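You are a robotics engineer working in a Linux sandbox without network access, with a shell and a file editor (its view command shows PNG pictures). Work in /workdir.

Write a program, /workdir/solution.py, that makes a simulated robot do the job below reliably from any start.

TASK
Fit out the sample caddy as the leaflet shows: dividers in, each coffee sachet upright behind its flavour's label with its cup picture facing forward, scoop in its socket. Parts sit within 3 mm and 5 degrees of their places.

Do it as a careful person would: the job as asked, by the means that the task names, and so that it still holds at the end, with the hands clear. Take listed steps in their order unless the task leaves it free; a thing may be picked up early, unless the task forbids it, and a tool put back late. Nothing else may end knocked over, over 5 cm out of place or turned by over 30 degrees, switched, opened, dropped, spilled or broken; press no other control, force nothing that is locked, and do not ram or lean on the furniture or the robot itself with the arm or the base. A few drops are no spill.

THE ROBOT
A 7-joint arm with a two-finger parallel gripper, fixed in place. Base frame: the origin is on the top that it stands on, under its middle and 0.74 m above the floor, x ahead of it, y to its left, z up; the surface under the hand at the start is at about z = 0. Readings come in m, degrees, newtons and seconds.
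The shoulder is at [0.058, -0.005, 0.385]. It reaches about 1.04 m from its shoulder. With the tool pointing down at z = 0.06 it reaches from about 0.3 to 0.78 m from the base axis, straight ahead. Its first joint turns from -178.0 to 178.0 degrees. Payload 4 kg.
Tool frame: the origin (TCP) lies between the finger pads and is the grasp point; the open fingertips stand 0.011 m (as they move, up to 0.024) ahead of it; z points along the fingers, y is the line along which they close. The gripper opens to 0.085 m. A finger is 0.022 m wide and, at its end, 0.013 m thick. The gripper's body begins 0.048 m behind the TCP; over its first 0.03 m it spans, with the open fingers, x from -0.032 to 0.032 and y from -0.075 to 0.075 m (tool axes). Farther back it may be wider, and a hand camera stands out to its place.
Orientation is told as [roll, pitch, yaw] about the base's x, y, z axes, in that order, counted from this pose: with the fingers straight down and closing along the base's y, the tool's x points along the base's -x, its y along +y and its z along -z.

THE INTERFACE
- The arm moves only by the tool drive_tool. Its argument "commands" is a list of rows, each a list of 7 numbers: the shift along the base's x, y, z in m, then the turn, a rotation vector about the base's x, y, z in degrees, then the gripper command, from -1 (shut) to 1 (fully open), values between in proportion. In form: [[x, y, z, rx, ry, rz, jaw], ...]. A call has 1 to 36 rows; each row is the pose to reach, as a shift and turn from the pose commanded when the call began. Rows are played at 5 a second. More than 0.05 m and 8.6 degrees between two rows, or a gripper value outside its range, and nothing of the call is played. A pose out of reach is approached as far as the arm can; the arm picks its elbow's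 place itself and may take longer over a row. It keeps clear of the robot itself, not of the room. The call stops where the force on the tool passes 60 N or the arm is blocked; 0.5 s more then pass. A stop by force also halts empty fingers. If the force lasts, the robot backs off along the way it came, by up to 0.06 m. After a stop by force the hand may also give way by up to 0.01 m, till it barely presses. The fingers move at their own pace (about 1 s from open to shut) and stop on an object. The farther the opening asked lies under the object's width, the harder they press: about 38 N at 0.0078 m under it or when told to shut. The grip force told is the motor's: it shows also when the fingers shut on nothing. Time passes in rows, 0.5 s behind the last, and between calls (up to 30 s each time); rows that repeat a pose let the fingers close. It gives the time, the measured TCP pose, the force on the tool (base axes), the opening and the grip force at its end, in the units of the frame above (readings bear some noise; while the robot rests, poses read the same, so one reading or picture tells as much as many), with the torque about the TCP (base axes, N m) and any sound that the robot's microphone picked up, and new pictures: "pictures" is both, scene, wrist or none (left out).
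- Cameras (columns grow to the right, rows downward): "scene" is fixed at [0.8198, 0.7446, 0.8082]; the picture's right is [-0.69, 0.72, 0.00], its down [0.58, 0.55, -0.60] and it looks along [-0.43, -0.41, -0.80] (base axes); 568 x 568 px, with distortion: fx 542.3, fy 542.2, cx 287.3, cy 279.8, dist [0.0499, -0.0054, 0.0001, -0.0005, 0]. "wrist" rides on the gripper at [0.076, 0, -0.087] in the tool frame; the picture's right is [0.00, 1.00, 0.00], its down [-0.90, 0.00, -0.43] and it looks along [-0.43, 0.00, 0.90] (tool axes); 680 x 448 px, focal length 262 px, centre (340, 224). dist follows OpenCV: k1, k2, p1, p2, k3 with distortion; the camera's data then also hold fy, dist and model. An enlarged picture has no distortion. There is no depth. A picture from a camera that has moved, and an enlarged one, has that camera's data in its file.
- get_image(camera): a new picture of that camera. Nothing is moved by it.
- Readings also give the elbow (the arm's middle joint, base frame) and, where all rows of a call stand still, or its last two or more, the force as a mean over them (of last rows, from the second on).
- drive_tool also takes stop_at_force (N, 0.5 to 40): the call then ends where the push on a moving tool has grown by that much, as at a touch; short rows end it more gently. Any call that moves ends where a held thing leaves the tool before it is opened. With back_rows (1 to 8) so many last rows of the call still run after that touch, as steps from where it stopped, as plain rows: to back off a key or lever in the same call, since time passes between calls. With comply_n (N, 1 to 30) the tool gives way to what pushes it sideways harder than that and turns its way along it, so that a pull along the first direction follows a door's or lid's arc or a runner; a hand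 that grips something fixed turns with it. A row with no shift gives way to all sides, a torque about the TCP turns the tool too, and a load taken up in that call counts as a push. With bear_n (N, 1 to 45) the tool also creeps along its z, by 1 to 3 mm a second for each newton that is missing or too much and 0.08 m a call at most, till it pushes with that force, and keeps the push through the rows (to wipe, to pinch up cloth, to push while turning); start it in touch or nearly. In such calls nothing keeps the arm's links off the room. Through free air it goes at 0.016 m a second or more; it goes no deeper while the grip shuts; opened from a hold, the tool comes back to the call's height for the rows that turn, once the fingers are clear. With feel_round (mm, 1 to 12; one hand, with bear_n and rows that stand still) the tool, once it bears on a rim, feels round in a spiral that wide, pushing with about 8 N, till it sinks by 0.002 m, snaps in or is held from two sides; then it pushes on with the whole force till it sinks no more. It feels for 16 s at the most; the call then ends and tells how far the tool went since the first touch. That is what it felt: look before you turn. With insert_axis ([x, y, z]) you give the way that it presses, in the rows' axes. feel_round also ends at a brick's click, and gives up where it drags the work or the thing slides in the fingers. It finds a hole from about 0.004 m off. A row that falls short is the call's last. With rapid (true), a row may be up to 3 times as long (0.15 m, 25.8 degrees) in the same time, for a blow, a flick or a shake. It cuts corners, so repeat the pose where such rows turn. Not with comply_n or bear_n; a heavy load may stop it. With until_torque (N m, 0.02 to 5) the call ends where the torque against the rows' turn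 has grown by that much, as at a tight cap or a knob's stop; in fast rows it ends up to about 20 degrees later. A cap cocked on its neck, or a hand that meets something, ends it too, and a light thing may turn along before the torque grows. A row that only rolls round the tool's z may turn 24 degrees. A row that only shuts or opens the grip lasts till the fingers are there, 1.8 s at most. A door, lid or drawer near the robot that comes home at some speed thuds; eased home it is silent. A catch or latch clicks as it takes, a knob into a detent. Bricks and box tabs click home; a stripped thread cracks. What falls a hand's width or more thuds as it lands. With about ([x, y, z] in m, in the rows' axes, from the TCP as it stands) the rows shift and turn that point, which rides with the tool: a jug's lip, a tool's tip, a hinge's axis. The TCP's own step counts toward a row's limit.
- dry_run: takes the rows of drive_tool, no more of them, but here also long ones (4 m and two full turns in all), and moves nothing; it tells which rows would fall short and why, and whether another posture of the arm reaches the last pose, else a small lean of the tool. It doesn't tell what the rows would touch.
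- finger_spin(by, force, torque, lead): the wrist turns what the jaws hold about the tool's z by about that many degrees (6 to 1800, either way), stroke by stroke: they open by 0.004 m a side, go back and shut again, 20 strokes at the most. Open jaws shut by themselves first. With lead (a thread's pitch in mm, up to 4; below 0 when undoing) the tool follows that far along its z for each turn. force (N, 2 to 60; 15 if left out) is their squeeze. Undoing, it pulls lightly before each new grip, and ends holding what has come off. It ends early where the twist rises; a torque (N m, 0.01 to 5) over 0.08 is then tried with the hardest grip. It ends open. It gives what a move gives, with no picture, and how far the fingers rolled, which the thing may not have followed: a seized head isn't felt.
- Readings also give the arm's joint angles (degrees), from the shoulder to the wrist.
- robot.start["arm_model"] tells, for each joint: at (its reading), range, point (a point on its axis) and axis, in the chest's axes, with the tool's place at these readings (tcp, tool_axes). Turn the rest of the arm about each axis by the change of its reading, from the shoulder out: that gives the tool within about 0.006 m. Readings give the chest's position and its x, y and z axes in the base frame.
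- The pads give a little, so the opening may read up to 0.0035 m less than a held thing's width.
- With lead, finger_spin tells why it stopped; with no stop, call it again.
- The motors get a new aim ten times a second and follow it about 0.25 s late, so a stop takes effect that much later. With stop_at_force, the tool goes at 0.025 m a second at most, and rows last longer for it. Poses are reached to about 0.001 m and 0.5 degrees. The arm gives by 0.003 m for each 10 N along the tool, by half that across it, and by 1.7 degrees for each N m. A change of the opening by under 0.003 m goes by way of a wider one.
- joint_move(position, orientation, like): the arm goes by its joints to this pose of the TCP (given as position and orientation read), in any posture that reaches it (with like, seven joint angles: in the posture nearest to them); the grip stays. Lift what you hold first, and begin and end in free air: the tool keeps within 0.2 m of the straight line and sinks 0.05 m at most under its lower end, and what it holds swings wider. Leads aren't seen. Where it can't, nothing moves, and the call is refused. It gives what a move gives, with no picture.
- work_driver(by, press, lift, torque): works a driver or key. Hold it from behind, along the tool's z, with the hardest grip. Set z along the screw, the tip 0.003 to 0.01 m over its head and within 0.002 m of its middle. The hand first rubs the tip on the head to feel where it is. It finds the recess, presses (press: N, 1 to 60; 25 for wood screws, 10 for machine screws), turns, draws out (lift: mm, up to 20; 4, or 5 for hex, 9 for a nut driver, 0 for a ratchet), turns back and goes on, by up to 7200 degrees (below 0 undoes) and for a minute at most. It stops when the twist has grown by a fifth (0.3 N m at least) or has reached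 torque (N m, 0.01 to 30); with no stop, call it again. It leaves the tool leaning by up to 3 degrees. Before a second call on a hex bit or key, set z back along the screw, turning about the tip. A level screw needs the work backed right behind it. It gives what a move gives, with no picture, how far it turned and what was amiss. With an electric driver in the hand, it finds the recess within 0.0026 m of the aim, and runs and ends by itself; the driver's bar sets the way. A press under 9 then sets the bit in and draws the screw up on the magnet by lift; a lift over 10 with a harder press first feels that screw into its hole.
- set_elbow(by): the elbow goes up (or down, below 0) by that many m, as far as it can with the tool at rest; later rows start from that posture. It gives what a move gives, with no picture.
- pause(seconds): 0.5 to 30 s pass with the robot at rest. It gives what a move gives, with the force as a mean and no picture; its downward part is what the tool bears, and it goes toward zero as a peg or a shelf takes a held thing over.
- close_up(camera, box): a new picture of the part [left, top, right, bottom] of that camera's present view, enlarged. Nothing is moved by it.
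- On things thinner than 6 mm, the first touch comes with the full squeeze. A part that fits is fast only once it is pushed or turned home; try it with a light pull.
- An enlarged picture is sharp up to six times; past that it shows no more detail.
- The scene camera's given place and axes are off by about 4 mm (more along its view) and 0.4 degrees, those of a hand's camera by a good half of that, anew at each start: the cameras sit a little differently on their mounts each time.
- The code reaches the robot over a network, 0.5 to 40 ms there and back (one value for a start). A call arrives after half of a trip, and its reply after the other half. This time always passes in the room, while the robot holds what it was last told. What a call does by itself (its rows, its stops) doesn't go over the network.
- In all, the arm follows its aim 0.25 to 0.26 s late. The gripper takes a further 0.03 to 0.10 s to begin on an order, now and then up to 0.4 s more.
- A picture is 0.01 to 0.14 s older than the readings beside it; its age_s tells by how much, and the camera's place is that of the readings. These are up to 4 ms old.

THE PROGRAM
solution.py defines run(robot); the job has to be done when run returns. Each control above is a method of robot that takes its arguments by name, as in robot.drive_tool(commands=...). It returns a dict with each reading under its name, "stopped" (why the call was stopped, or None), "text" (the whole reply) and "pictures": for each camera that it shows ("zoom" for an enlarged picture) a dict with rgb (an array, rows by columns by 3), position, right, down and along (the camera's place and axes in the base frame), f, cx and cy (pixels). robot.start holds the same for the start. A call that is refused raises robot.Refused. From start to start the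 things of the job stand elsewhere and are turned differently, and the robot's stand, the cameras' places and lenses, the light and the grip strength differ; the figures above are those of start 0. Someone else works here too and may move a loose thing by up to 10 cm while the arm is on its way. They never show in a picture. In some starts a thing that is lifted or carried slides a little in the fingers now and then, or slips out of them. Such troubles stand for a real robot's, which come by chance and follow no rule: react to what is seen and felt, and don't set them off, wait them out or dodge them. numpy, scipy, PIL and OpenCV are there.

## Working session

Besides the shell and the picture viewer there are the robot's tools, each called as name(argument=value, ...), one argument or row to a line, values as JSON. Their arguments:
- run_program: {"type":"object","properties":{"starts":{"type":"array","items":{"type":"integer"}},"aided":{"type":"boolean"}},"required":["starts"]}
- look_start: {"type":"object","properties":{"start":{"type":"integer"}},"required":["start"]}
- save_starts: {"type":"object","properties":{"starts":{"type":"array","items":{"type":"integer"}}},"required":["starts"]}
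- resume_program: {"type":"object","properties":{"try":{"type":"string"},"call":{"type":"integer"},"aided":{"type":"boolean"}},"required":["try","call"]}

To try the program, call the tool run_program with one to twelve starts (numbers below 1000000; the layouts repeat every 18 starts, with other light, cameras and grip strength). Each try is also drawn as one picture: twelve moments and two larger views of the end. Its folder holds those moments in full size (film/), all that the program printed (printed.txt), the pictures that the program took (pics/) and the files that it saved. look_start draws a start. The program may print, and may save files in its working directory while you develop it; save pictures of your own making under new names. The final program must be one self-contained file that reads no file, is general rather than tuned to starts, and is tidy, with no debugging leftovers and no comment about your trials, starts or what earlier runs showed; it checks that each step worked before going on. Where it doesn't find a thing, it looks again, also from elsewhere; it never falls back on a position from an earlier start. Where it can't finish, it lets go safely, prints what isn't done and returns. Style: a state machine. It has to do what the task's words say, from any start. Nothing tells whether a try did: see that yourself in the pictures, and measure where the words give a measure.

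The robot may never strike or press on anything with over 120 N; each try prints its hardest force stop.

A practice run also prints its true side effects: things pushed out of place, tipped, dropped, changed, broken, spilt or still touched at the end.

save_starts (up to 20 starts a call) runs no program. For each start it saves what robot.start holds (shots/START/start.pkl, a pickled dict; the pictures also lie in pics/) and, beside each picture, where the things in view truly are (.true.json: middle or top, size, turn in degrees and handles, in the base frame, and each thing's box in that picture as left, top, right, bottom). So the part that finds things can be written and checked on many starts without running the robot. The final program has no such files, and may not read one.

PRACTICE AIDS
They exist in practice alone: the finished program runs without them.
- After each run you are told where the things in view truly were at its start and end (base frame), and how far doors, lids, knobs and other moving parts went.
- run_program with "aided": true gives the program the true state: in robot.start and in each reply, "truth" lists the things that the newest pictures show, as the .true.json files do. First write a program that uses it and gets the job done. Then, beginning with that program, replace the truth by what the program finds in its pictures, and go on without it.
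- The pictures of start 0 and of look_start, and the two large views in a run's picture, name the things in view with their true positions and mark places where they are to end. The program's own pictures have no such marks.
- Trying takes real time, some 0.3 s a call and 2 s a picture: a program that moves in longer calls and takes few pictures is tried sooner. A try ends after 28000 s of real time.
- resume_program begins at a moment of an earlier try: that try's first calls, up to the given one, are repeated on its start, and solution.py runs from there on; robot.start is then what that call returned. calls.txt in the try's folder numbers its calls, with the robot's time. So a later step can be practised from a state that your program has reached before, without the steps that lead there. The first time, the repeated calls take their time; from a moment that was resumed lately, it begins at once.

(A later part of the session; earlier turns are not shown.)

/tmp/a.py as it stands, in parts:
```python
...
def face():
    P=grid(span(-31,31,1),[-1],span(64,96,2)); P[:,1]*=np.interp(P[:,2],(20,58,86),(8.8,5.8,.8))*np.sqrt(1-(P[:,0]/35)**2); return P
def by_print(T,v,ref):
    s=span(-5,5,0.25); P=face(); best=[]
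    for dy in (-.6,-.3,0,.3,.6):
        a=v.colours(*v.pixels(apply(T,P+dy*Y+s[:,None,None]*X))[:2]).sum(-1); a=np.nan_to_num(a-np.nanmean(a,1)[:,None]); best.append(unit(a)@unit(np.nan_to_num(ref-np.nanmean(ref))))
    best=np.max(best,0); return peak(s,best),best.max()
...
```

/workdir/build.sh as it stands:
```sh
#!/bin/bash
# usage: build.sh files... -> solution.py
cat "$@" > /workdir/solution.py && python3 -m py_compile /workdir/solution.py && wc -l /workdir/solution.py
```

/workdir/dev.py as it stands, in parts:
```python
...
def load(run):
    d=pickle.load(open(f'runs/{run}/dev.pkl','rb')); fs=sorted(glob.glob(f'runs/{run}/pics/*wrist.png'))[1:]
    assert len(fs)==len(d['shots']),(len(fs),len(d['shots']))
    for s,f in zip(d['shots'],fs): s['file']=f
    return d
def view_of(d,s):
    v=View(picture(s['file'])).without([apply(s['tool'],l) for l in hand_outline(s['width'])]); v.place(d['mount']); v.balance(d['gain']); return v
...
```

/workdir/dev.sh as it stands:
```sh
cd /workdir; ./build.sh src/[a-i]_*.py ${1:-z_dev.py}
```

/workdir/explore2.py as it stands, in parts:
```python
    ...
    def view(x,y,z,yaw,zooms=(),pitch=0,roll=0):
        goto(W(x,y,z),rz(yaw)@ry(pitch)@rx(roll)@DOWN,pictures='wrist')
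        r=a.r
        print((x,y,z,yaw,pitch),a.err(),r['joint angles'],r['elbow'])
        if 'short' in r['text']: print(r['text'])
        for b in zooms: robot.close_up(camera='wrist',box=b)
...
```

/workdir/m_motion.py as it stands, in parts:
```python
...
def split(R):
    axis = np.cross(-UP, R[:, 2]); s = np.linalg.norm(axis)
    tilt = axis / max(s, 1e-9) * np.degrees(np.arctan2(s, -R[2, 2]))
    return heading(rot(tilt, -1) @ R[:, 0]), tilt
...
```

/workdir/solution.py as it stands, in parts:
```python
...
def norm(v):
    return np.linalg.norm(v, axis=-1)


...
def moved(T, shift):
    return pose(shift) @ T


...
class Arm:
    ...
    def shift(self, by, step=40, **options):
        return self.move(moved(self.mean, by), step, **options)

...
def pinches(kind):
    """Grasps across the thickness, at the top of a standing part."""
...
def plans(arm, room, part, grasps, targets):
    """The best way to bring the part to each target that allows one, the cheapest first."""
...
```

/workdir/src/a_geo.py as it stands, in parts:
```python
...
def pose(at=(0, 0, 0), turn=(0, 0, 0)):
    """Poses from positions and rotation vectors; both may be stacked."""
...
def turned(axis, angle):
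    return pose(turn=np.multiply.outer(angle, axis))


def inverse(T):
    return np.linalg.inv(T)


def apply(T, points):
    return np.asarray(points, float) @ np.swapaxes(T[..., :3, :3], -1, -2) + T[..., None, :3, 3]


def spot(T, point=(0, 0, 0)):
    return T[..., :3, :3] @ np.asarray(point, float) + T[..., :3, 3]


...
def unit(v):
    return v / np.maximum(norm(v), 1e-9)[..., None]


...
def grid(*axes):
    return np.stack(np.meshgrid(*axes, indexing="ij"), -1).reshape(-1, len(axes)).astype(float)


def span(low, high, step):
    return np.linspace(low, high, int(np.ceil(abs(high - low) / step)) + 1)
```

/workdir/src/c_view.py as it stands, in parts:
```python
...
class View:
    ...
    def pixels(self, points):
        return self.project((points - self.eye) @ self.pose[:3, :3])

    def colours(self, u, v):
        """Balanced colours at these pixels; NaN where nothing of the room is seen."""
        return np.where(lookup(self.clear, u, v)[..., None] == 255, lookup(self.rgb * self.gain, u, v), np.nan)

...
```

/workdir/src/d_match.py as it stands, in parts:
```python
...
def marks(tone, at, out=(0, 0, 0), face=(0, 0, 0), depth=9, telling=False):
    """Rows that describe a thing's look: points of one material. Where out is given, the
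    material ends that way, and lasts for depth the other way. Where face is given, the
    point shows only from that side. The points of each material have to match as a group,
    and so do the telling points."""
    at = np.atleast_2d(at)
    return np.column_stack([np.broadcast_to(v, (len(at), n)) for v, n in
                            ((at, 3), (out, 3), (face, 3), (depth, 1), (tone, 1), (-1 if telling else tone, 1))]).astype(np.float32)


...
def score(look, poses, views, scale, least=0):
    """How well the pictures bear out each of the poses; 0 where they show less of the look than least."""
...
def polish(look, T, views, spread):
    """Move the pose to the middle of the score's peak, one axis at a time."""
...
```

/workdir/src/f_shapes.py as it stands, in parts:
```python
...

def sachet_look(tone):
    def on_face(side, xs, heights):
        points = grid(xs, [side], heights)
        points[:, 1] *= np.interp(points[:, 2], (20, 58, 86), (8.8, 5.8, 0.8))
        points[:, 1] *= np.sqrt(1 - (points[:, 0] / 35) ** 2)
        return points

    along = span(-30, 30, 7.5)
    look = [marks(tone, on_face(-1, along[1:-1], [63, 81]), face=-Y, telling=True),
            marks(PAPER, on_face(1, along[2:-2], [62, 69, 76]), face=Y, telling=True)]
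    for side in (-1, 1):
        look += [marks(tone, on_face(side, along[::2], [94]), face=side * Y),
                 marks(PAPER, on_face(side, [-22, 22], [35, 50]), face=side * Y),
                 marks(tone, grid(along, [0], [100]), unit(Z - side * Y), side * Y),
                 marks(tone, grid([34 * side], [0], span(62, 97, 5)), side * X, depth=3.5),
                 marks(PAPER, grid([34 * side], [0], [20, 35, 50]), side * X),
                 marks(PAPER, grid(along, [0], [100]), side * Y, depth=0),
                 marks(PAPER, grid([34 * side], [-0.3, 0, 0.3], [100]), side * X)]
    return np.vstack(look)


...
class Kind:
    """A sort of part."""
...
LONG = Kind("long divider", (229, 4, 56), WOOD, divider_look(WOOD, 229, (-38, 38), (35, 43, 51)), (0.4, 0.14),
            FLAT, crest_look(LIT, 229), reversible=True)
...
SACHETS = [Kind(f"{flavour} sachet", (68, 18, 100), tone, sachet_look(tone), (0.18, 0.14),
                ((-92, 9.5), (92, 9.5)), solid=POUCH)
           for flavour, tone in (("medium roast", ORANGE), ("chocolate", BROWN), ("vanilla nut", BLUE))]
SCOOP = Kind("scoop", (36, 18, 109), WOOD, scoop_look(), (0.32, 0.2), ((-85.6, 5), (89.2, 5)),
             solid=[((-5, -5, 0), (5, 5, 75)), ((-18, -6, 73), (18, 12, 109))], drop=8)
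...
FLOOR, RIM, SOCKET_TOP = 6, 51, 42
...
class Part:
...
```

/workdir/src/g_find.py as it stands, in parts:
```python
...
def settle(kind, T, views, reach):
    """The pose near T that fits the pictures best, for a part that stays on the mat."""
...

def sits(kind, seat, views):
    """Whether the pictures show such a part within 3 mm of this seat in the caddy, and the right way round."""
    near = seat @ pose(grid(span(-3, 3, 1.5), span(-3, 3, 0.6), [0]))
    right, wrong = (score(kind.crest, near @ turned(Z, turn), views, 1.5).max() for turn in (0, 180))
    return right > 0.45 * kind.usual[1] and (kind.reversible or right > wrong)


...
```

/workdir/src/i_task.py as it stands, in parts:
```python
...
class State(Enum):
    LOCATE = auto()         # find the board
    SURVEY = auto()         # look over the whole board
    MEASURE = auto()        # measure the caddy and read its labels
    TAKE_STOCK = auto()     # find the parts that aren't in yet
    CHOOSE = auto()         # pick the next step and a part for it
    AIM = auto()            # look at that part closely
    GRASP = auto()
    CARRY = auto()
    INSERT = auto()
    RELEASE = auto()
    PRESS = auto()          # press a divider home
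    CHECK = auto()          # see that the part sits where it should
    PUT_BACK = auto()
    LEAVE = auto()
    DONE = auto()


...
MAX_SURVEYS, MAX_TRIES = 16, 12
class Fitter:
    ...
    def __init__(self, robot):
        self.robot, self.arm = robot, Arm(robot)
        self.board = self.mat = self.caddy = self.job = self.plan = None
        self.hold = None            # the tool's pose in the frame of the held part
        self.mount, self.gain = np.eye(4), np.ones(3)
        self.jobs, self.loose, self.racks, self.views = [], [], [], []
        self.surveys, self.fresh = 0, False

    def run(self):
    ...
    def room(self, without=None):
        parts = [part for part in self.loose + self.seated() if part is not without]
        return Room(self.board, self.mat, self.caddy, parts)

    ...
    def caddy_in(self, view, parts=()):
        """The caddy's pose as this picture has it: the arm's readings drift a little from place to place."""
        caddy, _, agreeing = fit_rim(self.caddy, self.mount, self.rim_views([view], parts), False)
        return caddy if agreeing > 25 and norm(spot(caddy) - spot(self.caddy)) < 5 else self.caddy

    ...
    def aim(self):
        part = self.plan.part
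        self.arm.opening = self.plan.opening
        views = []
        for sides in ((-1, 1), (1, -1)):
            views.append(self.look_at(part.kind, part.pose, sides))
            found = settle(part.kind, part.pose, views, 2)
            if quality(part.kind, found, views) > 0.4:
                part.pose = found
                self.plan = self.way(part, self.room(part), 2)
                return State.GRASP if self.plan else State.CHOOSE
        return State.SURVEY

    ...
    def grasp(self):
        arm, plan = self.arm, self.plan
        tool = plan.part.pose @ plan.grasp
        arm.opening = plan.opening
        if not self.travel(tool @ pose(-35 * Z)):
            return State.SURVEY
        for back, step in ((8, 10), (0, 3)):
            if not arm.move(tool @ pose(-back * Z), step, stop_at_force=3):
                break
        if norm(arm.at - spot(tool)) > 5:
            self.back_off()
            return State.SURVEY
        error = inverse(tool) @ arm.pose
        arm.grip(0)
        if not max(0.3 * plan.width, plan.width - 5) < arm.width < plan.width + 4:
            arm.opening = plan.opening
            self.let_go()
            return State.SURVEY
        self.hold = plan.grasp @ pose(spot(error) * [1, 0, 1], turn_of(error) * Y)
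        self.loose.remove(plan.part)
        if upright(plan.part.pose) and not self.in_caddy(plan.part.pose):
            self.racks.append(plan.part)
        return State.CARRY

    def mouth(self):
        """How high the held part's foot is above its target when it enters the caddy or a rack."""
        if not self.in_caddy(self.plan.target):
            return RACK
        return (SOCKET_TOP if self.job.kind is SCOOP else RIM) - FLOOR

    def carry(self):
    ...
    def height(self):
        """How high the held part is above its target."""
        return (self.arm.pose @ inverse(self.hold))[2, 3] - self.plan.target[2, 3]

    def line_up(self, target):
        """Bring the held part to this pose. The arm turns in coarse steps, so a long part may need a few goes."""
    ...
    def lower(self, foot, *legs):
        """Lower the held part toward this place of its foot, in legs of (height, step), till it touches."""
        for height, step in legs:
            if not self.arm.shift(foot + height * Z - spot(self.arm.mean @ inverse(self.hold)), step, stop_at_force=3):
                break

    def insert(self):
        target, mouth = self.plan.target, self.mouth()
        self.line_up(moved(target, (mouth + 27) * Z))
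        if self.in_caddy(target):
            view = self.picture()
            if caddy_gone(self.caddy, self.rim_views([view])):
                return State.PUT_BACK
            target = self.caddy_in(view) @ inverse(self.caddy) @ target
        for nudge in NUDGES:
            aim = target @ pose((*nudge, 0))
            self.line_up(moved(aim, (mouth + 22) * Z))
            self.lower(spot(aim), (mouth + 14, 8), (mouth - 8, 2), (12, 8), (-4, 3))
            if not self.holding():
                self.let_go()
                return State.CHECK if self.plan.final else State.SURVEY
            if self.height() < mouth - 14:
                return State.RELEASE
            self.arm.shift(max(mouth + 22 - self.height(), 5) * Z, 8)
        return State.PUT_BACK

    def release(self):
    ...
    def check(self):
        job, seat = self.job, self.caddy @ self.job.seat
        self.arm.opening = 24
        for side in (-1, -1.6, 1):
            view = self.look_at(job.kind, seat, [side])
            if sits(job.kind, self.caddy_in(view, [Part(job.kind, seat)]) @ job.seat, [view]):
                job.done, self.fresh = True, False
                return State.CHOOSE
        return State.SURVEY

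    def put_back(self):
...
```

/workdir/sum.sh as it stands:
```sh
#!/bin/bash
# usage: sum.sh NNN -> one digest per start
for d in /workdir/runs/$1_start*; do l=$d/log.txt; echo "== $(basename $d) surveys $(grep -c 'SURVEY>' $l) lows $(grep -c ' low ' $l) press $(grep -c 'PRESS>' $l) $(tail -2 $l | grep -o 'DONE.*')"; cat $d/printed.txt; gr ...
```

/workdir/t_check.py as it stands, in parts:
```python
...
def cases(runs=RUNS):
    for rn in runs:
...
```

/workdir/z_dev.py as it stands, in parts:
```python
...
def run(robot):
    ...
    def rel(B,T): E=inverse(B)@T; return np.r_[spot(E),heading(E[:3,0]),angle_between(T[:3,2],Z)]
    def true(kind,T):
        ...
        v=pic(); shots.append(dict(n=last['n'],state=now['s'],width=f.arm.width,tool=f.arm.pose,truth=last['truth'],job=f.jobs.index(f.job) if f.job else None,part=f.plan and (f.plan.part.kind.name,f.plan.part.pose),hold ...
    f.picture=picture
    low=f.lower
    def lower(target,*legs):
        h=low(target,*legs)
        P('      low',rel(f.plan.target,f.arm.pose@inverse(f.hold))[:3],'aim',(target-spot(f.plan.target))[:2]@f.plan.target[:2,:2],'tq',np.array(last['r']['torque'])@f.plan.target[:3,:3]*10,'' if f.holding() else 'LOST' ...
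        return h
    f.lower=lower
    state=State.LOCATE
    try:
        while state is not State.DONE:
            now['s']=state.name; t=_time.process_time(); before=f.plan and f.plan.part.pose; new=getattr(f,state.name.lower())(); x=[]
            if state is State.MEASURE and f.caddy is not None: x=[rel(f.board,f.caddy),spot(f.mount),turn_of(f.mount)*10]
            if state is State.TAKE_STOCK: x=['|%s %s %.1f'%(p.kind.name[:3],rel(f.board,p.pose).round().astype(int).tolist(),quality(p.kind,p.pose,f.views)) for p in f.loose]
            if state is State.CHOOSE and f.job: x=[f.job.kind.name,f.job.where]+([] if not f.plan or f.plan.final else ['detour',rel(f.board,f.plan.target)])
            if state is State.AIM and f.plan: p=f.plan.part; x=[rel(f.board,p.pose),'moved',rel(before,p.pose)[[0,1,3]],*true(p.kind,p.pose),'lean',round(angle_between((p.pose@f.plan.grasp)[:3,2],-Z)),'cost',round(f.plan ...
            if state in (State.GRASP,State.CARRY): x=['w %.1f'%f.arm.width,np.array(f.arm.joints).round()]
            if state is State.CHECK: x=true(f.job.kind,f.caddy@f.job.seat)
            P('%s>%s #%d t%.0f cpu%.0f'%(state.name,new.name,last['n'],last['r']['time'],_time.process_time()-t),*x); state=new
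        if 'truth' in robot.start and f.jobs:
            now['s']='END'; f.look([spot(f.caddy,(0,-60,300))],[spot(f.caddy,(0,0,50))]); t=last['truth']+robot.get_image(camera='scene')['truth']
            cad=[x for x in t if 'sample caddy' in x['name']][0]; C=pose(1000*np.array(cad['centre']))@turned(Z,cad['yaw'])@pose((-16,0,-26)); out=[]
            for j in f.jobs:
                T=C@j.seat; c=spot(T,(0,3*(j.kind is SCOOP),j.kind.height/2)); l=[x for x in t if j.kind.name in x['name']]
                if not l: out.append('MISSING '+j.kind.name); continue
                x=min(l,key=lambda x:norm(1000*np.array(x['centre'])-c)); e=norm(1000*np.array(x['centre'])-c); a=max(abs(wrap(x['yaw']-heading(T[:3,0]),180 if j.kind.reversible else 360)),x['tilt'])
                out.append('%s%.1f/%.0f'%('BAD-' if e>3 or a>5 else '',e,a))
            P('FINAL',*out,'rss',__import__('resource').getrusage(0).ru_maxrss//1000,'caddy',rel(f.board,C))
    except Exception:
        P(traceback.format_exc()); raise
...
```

```bash
cd /workdir && cat > /tmp/c.py <<'EOF'
exec(open('/tmp/a.py').read().split('res={}')[0])
res={}; loaded={}; tpl={}
for rn,f,s,j,v,seat,P in cases():
    k=j.kind
    if k not in SACHETS: continue
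    d=loaded.setdefault(rn,None) or load(rn); loaded[rn]=d
    a=[x for x in d['shots'] if x['state']=='AIM' and x['n']<s['n']][-1]; va=view_of(d,a); Ta=settle(k,a['part'][1],[va],2)
    eye=unit(spot(inverse(Ta),va.eye)-80*Z)
    if eye[1]<-0.15: tpl[rn,k.name]=va.colours(*va.pixels(apply(Ta,face()))[:2]).sum(-1)
    C=f.caddy_in(v,[Part(k,seat)]); seat2=C@j.seat
    near=seat2@pose(grid(span(-4,4,1),span(-4,4,.6),[0])); T=near[score(k.crest,near,[v],1.5).argmax()]; T=polish(k.crest,T,[v],(2.5,1.5,0,0,0,3))
    e=(inverse(seat2)@T)[0,3]; T=T@pose(-e*X)
    cad=[x for x in s['truth'] if 'sample caddy' in x['name']]
    if not cad: continue
    Ct=pose(1000*np.array(cad[0]['centre']))@turned(Z,cad[0]['yaw'])@pose((-16,0,-26))
    x=(inverse(Ct@j.seat)@P)[0,3]
    p,q=by_print(T,v,tpl[rn,k.name]) if (rn,k.name) in tpl else (np.nan,np.nan)
    res.setdefault(rn,[]).append([x,e,p,q,eye[1],unit(spot(inverse(T),v.eye)-80*Z)[1]])
for rn,r in res.items():
    r=np.array(r); print(rn,'true',r[:,0].round(1),'\n   err',(r[:,2]-r[:,0]).round(1),'q',r[:,3].round(2))
A=np.vstack([np.array(r) for r in res.values()]); ok=A[:,3]>0.6
print(len(A),ok.sum(),'sd print',np.std(A[ok,2]-A[ok,0]),'sd tone',np.std(A[:,1]-A[:,0]),np.percentile(A[:,5],[0,10,50,90,100]))
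EOF
python3 /tmp/c.py
```

```text
016_start38 true [1. 1. 2. 1. 1. 1. 0. 2. 1.] 
   err [-0.1 -0.3 -0.6 -0.6 -1.1 -0.7 -1.1 -1.  -0.6] q [0.81 0.92 0.92 0.92 0.95 0.94 0.93 0.96 0.96]
016_start40 true [-1.  1.  0.  1.  1.  0.  3.  2.  2.] 
   err [-0.3 -0.7 -0.1 -0.  -0.5 -0.5 -0.6 -0.4 -0.6] q [0.86 0.93 0.89 0.91 0.94 0.85 0.71 0.97 0.95]
016_start39 true [ 0.  1.  0.  0. -1.  0. -2. -2.  0.] 
   err [ 0.3 -0.1 -0.2  0.1  0.9 -0.5 -0.1  0.4  0.7] q [0.86 0.92 0.9  0.89 0.92 0.87 0.86 0.92 0.95]
016_start42 true [ 1.  2. -1.  1.  1.  1.  1.  0.  1.] 
   err [-0.3 -0.9  0.1 -0.1  0.  -0.7  0.1 -0.1  0.1] q [0.9  0.93 0.86 0.89 0.94 0.88 0.78 0.96 0.95]
015_start5 true [ 0. -1.  1. -1.  0.  0.  0.  1.  0.] 
   err [ 0.3  0.2 -0.4  0.1  0.9  0.5 -0.3 -0.5  0.1] q [0.9  0.92 0.87 0.91 0.92 0.9  0.75 0.95 0.96]
015_start11 true [ 0.  0. -1.  0. -1.  0.  0.  2.  1.] 
   err [ 0.1  0.4  0.6  0.5  0.2  0.6  0.1 -0.1 -0.1] q [0.8  0.93 0.86 0.94 0.95 0.91 0.95 0.94 0.94]
014_start1 true [-1.3 -1.7 -1.3 -1.3  0.4 -1.3 -1.3 -1.7 -0.6] 
   err [ 2.2  1.4  6.   0.1 -0.1  0.4  0.5 -0.   2.4] q [0.41 0.3  0.14 0.55 0.27 0.31 0.37 0.18 0.05]
014_start12 true [ 0.1 -0.3  0.1 -0.6 -0.3  0.1  0.1  0.4  0.8] 
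   err [ 1.7  1.1  4.3 -1.4 -1.  -1.  -1.9  1.5  2.6] q [0.28 0.25 0.19 0.63 0.33 0.38 0.38 0.25 0.23]
014_start14 true [2. 0. 0. 0. 0. 0. 1. 1. 0.] 
   err [-6.4  0.6  nan  0.2 -0.  -0.6 -0.1  0.9  0.1] q [0.16 0.59  nan 0.52 0.21 0.23 0.52 0.56 0.62]
022_start43 true [ 1.  0.  0. -1.  0. -1. -1.  0.  1.] 
   err [-0.5 -0.   0.1  0.1 -0.6 -0.1 -0.5 -0.3 -0.9] q [0.92 0.93 0.89 0.66 0.93 0.88 0.94 0.97 0.91]
022_start44 true [0. 0. 0. 1. 0. 0. 1. 1. 0.] 
   err [ 0.1  0.4 -0.4 -0.1  0.2  0.4 -0.2  0.3 -0.3] q [0.93 0.92 0.9  0.91 0.94 0.93 0.92 0.91 0.94]
022_start45 true [0. 0. 0. 1. 1. 0. 2. 2. 1.] 
   err [ 0.1 -0.5 -0.2 -0.  -1.3 -1.  -1.5 -1.2 -0.7] q [0.9  0.92 0.88 0.89 0.93 0.85 0.8  0.92 0.93]
022_start46 true [1. 0. 0. 1. 1. 2. 0. 1. 1.] 
   err [-0.4  0.2 -0.   0.3  0.7 -0.2 -0.  -0.1 -0.3] q [0.83 0.91 0.87 0.92 0.94 0.92 0.95 0.96 0.95]
022_start49 true [-1. -2.  0.  0.  0.  1. -1.  0.  1.] 
   err [ 0.6  0.6  0.4  0.3 -0.  -0.6 -1.  -0.7 -0.6] q [0.9  0.93 0.91 0.93 0.95 0.93 0.91 0.91 0.95]
022_start53 true [ 2. -1. -1. -1. -1. -1.  0.  4.  2.] 
   err [-0.9 -0.2 -0.1  0.4  0.3  0.6  0.4 -0.6 -0.1] q [0.81 0.89 0.87 0.91 0.94 0.92 0.92 0.93 0.93]
135 110 sd print 0.5065124014320952 sd tone 0.9580936953056818 [-0.29 -0.27 -0.25  0.    0.02]
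```

```bash
cd /workdir && python3 - <<'EOF'
import re
def sub(f,a,b,n=1):
    s=open(f).read(); assert s.count(a)>=1,(f,a); open(f,'w').write(s.replace(a,b) if n==0 else s.replace(a,b,n))
sub('src/f_shapes.py','''def sachet_look(tone):
    def on_face(side, xs, heights):
        points = grid(xs, [side], heights)
        points[:, 1] *= np.interp(points[:, 2], (20, 58, 86), (8.8, 5.8, 0.8))
        points[:, 1] *= np.sqrt(1 - (points[:, 0] / 35) ** 2)
        return points

''','''def on_face(side, xs, heights):
    """Points on a sachet's front (-1) or back (1)."""
    points = grid(xs, [side], heights)
    points[:, 1] *= np.interp(points[:, 2], (20, 58, 86), (8.8, 5.8, 0.8)) * np.sqrt(1 - (points[:, 0] / 35) ** 2)
    return points


def sachet_look(tone):
''')
sub('src/f_shapes.py','''SCOOP = Kind(''','''LETTERING = on_face(-1, span(-31, 31, 1), span(64, 96, 2))
SCOOP = Kind(''')
sub('src/g_find.py','''def sits(kind, seat, views):
    """Whether the pictures show such a part within 3 mm of this seat in the caddy, and the right way round."""
    near = seat @ pose(grid(span(-3, 3, 1.5), span(-3, 3, 0.6), [0]))
    right, wrong = (score(kind.crest, near @ turned(Z, turn), views, 1.5).max() for turn in (0, 180))
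    return right > 0.45 * kind.usual[1] and (kind.reversible or right > wrong)
''','''def seen_at(kind, seat, views):
    """The pose of such a part that the pictures show at this seat in the caddy, the right way round, or None."""
    near = seat @ pose(grid(span(-3, 3, 1.5), span(-3, 3, 0.6), [0]))
    right, wrong = (score(kind.crest, near @ turned(Z, turn), views, 1.5) for turn in (0, 180))
    if right.max() > 0.45 * kind.usual[1] and (kind.reversible or right.max() > wrong.max()):
        return polish(kind.crest, near[right.argmax()], views, (2.5, 1.5, 0, 0, 0, 3))
    return None


def lettering(T, view):
    """The pattern of light and dark on the front of a sachet at T."""
    light = np.nan_to_num(view.colours(*view.pixels(apply(T, LETTERING))[:2]).sum(axis=-1))
    return unit(light - light.mean(axis=-1, keepdims=True))


def offset_by_lettering(T, view, pattern):
    """How far along its width a sachet stands from T, or None. Its side edges don't show against its like."""
    shifts = span(-7, 7, 0.25)
    match = lettering(T @ pose(grid(shifts, span(-0.6, 0.6, 0.3), [0])), view) @ pattern
    match = match.reshape(len(shifts), -1).max(axis=1)
    return shifts[match.argmax()] if match.max() > 0.6 else None
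''')
sub('src/d_match.py','''    return np.column_stack([np.broadcast_to(v, (len(at), n)) for v, n in
                            ((at, 3), (out, 3), (face, 3), (depth, 1), (tone, 1), (-1 if telling else tone, 1))]).astype(np.float32)
''','''    columns = (at, 3), (out, 3), (face, 3), (depth, 1), (tone, 1), (-1 if telling else tone, 1)
    return np.column_stack([np.broadcast_to(values, (len(at), n)) for values, n in columns]).astype(np.float32)
''')
f='src/i_task.py'
sub(f,'''    RELEASE = auto()
''','''    ADJUST = auto()         # shift a part that stands a little beside its seat
    RELEASE = auto()
''')
sub(f,'''        self.surveys, self.fresh = 0, False
''','''        self.patterns = {}          # the lettering of each kind of sachet
        self.surveys, self.fresh = 0, False
''')
sub(f,'''                part.pose = found
''','''                part.pose = found
                if part.kind in SACHETS and unit(spot(inverse(found), views[-1].eye) - 80 * Z)[1] < -0.15:
                    self.patterns[part.kind] = lettering(found, views[-1])
''')
sub(f,'''            self.racks.append(plan.part)
        return State.CARRY
''','''            self.racks.append(plan.part)
        return State.ADJUST if plan.final and norm(spot(plan.part.pose) - spot(plan.target)) < 8 else State.CARRY
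''')
sub(f,'''        return (SOCKET_TOP if self.job.kind is SCOOP else RIM) - FLOOR
''','''        return SOCKET_TOP - FLOOR if self.job.kind is SCOOP else RIM - FLOOR if self.job.kind is LONG else LONG.height
''')
sub(f,'''            self.line_up(moved(aim, (mouth + 22) * Z))
            self.lower(spot(aim), (mouth + 14, 8), (mouth - 8, 2), (12, 8), (-4, 3))
''','''            self.line_up(moved(aim, (mouth + 20) * Z))
            self.lower(spot(aim), (mouth + 12, 8), (0.7 * mouth, 2), (12, 8), (-4, 3))
''')
sub(f,'''            if self.height() < mouth - 14:
                return State.RELEASE
            self.arm.shift(max(mouth + 22 - self.height(), 5) * Z, 8)
        return State.PUT_BACK
''','''            if self.height() < 0.55 * mouth:
                return State.RELEASE
            self.arm.shift(max(mouth + 20 - self.height(), 5) * Z, 8)
        return State.PUT_BACK

    def adjust(self):
        self.arm.shift(5 * Z, 3)
        self.lower(spot(self.plan.target), (5, 1), (-4, 3))
        return State.RELEASE
''')
sub(f,'''            if sits(job.kind, self.caddy_in(view, [Part(job.kind, seat)]) @ job.seat, [view]):
                job.done, self.fresh = True, False
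                return State.CHOOSE
        return State.SURVEY
''','''            seat = self.caddy_in(view, [Part(job.kind, seat)]) @ job.seat
            if (found := seen_at(job.kind, seat, [view])) is not None:
                break
        else:
            return State.SURVEY
        if job.kind in self.patterns and job.tries < MAX_TRIES:
            found = found @ pose(-spot(inverse(seat) @ found)[0] * X)
            part = Part(job.kind, found @ pose((offset_by_lettering(found, view, self.patterns[job.kind]) or 0) * X))
            if norm(spot(part.pose) - spot(seat)) > 2.2:
                for plan in plans(self.arm, self.room(), part, pinches(job.kind), seat[None]):
                    self.plan, job.tries = replace(plan, final=True), job.tries + 3
                    self.loose.append(part)
                    return State.GRASP
        job.done, self.fresh = True, False
        return State.CHOOSE
''')
sub('z_dev.py',"if state is State.CHECK: x=true(f.job.kind,f.caddy@f.job.seat)","if state is State.CHECK: x=[*true(f.job.kind,f.caddy@f.job.seat),*(['ADJ',rel(f.plan.target,f.plan.part.pose)] if new is State.GRASP else [])]")
sub('sum.sh','>PUT_BACK\\|','>PUT_BACK\\|ADJ \\|')
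EOF
bash dev.sh; awk 'length>120' solution.py | head -3 | cut -c1-60
```

```text
1445 /workdir/solution.py
                if (r.get('stopped') and 'stop_at_force' not
        t=min(l,key=lambda t:norm(1000*np.array(t['centre'])
        v=pic(); shots.append(dict(n=last['n'],state=now['s'
```

```bash
cd /workdir && python3 - <<'EOF'
def sub(f,a,b,n=1):
    s=open(f).read(); assert s.count(a)>=1,(f,a); open(f,'w').write(s.replace(a,b) if n==0 else s.replace(a,b,n))
sub('src/i_task.py',"pinches(job.kind), seat[None]):","replace(pinches(job.kind), opening=14), seat[None]):")
sub('z_dev.py',"    state=State.LOCATE\n","    state=State.LOCATE\n    if 'inject' in G: inject(f,P)\n")
EOF
cat > z_inj1.py <<'EOF'

def inject(f,P):
    carry=f.carry; offs=iter([(3,0),(-3,0),(0,1.5),(2.6,1),(-3.3,-1),(3.3,0),(-2.6,1.5),(3.2,-1.5),(-3,0)])
    def c():
        s=carry()
        if f.job.kind in SACHETS and s is State.INSERT and f.plan.final: o=next(offs,(0,0)); f.hold=pose((-o[0],-o[1],0))@f.hold; P('   inject',o)
        return s
    f.carry=c
EOF
./build.sh src/[a-i]_*.py z_inj1.py z_dev.py
```

```text
1454 /workdir/solution.py
```

run_program(
  starts=[54,61],
  aided=true,
)

```text
start 54: the program ran to its end; ended at 2650 s after 1422 calls; force stops 0; side effects: none; picture: runs/023_start54/film.png
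truly, at the start (base frame, m): long divider middle [0.41, 0.295, 0.036], turned 180.0 degrees; long divider middle [0.41, 0.245, 0.036], turned 180.0 degrees; short divider middle [0.715, 0.43, 0.036], turned -90.0 degrees; short divider middle [0.715, 0.29, 0.036], turned -90.0 degrees; medium roast sachet middle [0.615, 0.25, 0.058], turned 180.0 degrees; medium roast sachet middle [0.195, 0.415, 0.058], turned 180.0 degrees; medium roast sachet middle [0.615, 0.415, 0.058], turned 0.0 degrees; chocolate sachet middle [0.615, 0.47, 0.058], turned 180.0 degrees; chocolate sachet middle [0.195, 0.36, 0.058], turned 0.0 degrees; chocolate sachet middle [0.615, 0.305, 0.058], turned 180.0 degrees; vanilla nut sachet middle [0.615, 0.36, 0.058], turned 180.0 degrees; vanilla nut sachet middle [0.195, 0.305, 0.058], turned 180.0 degrees; vanilla nut sachet middle [0.195, 0.47, 0.058], turned 180.0 degrees; coffee scoop middle [0.1, 0.407, 0.063], turned 180.0 degrees; sample caddy middle [0.399, 0.435, 0.034], turned 180.0 degrees; burp cloth middle [-0.073, 0.392, 0.019]
truly, at the end (base frame, m): long divider middle [0.42, 0.417, 0.056], turned 165.0 degrees; long divider middle [0.411, 0.432, 0.056], turned -163.0 degrees; short divider middle [0.715, 0.406, 0.036], turned -90.0 degrees; short divider middle [0.43, 0.452, 0.05], turned -86.0 degrees; medium roast sachet middle [0.615, 0.25, 0.058], turned 180.0 degrees; medium roast sachet middle [0.195, 0.415, 0.058], turned 180.0 degrees; medium roast sachet middle [0.615, 0.415, 0.058], turned 0.0 degrees; chocolate sachet middle [0.615, 0.47, 0.058], turned 180.0 degrees; chocolate sachet middle [0.195, 0.36, 0.058], turned 0.0 degrees; chocolate sachet middle [0.615, 0.305, 0.058], turned 180.0 degrees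; vanilla nut sachet middle [0.615, 0.36, 0.058], turned 180.0 degrees; vanilla nut sachet middle [0.195, 0.305, 0.058], turned 180.0 degrees; vanilla nut sachet middle [0.195, 0.47, 0.058], turned 180.0 degrees; coffee scoop middle [0.1, 0.407, 0.063], turned 180.0 degrees; sample caddy middle [0.399, 0.447, 0.038], turned -178.0 degrees; caddy board middle [0.41, 0.36, 0.019], turned 180.0 degrees

start 61: the program ran to its end; ended at 1470 s after 772 calls; force stops 0; side effects: none; picture: runs/023_start61/film.png
truly, at the start (base frame, m): long divider middle [0.31, 0.245, 0.036], turned -180.0 degrees; long divider middle [0.31, 0.195, 0.036], turned -180.0 degrees; short divider middle [0.615, 0.38, 0.036], turned -90.0 degrees; short divider middle [0.615, 0.24, 0.036], turned -90.0 degrees; medium roast sachet middle [0.515, 0.2, 0.058], turned 180.0 degrees; medium roast sachet middle [0.095, 0.365, 0.058], turned 180.0 degrees; medium roast sachet middle [0.515, 0.365, 0.058], turned 0.0 degrees; chocolate sachet middle [0.515, 0.42, 0.058], turned 180.0 degrees; chocolate sachet middle [0.095, 0.31, 0.058], turned 0.0 degrees; chocolate sachet middle [0.515, 0.255, 0.058], turned 180.0 degrees; vanilla nut sachet middle [0.515, 0.31, 0.058], turned 180.0 degrees; vanilla nut sachet middle [0.095, 0.255, 0.058], turned 180.0 degrees; vanilla nut sachet middle [0.095, 0.42, 0.058], turned 180.0 degrees; coffee scoop middle [0.0, 0.357, 0.063], turned -180.0 degrees; caddy leaflet middle [0.391, 0.012, 0.133], turned 176.0 degrees
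truly, at the end (base frame, m): long divider middle [0.315, 0.372, 0.042], turned 180.0 degrees; long divider middle [0.315, 0.398, 0.042], turned 180.0 degrees; short divider middle [0.353, 0.385, 0.042], turned -89.0 degrees; short divider middle [0.277, 0.386, 0.042], turned -90.0 degrees; medium roast sachet middle [0.39, 0.385, 0.064], turned 180.0 degrees; medium roast sachet middle [0.393, 0.359, 0.064], turned 180.0 degrees; medium roast sachet middle [0.39, 0.41, 0.064], turned 180.0 degrees; chocolate sachet middle [0.315, 0.361, 0.064], turned -180.0 degrees; chocolate sachet middle [0.314, 0.411, 0.064], turned 180.0 degrees; chocolate sachet middle [0.315, 0.385, 0.064], turned 180.0 degrees; vanilla nut sachet middle [0.239, 0.36, 0.064], turned 180.0 degrees; vanilla nut sachet middle [0.238, 0.41, 0.064], turned 180.0 degrees; vanilla nut sachet middle [0.239, 0.387, 0.064], turned 180.0 degrees; coffee scoop middle [0.175, 0.388, 0.069], turned 48.0 degrees; sample caddy middle [0.299, 0.385, 0.034], turned 180.0 degrees; caddy board middle [0.31, 0.31, 0.019], turned 180.0 degrees
```

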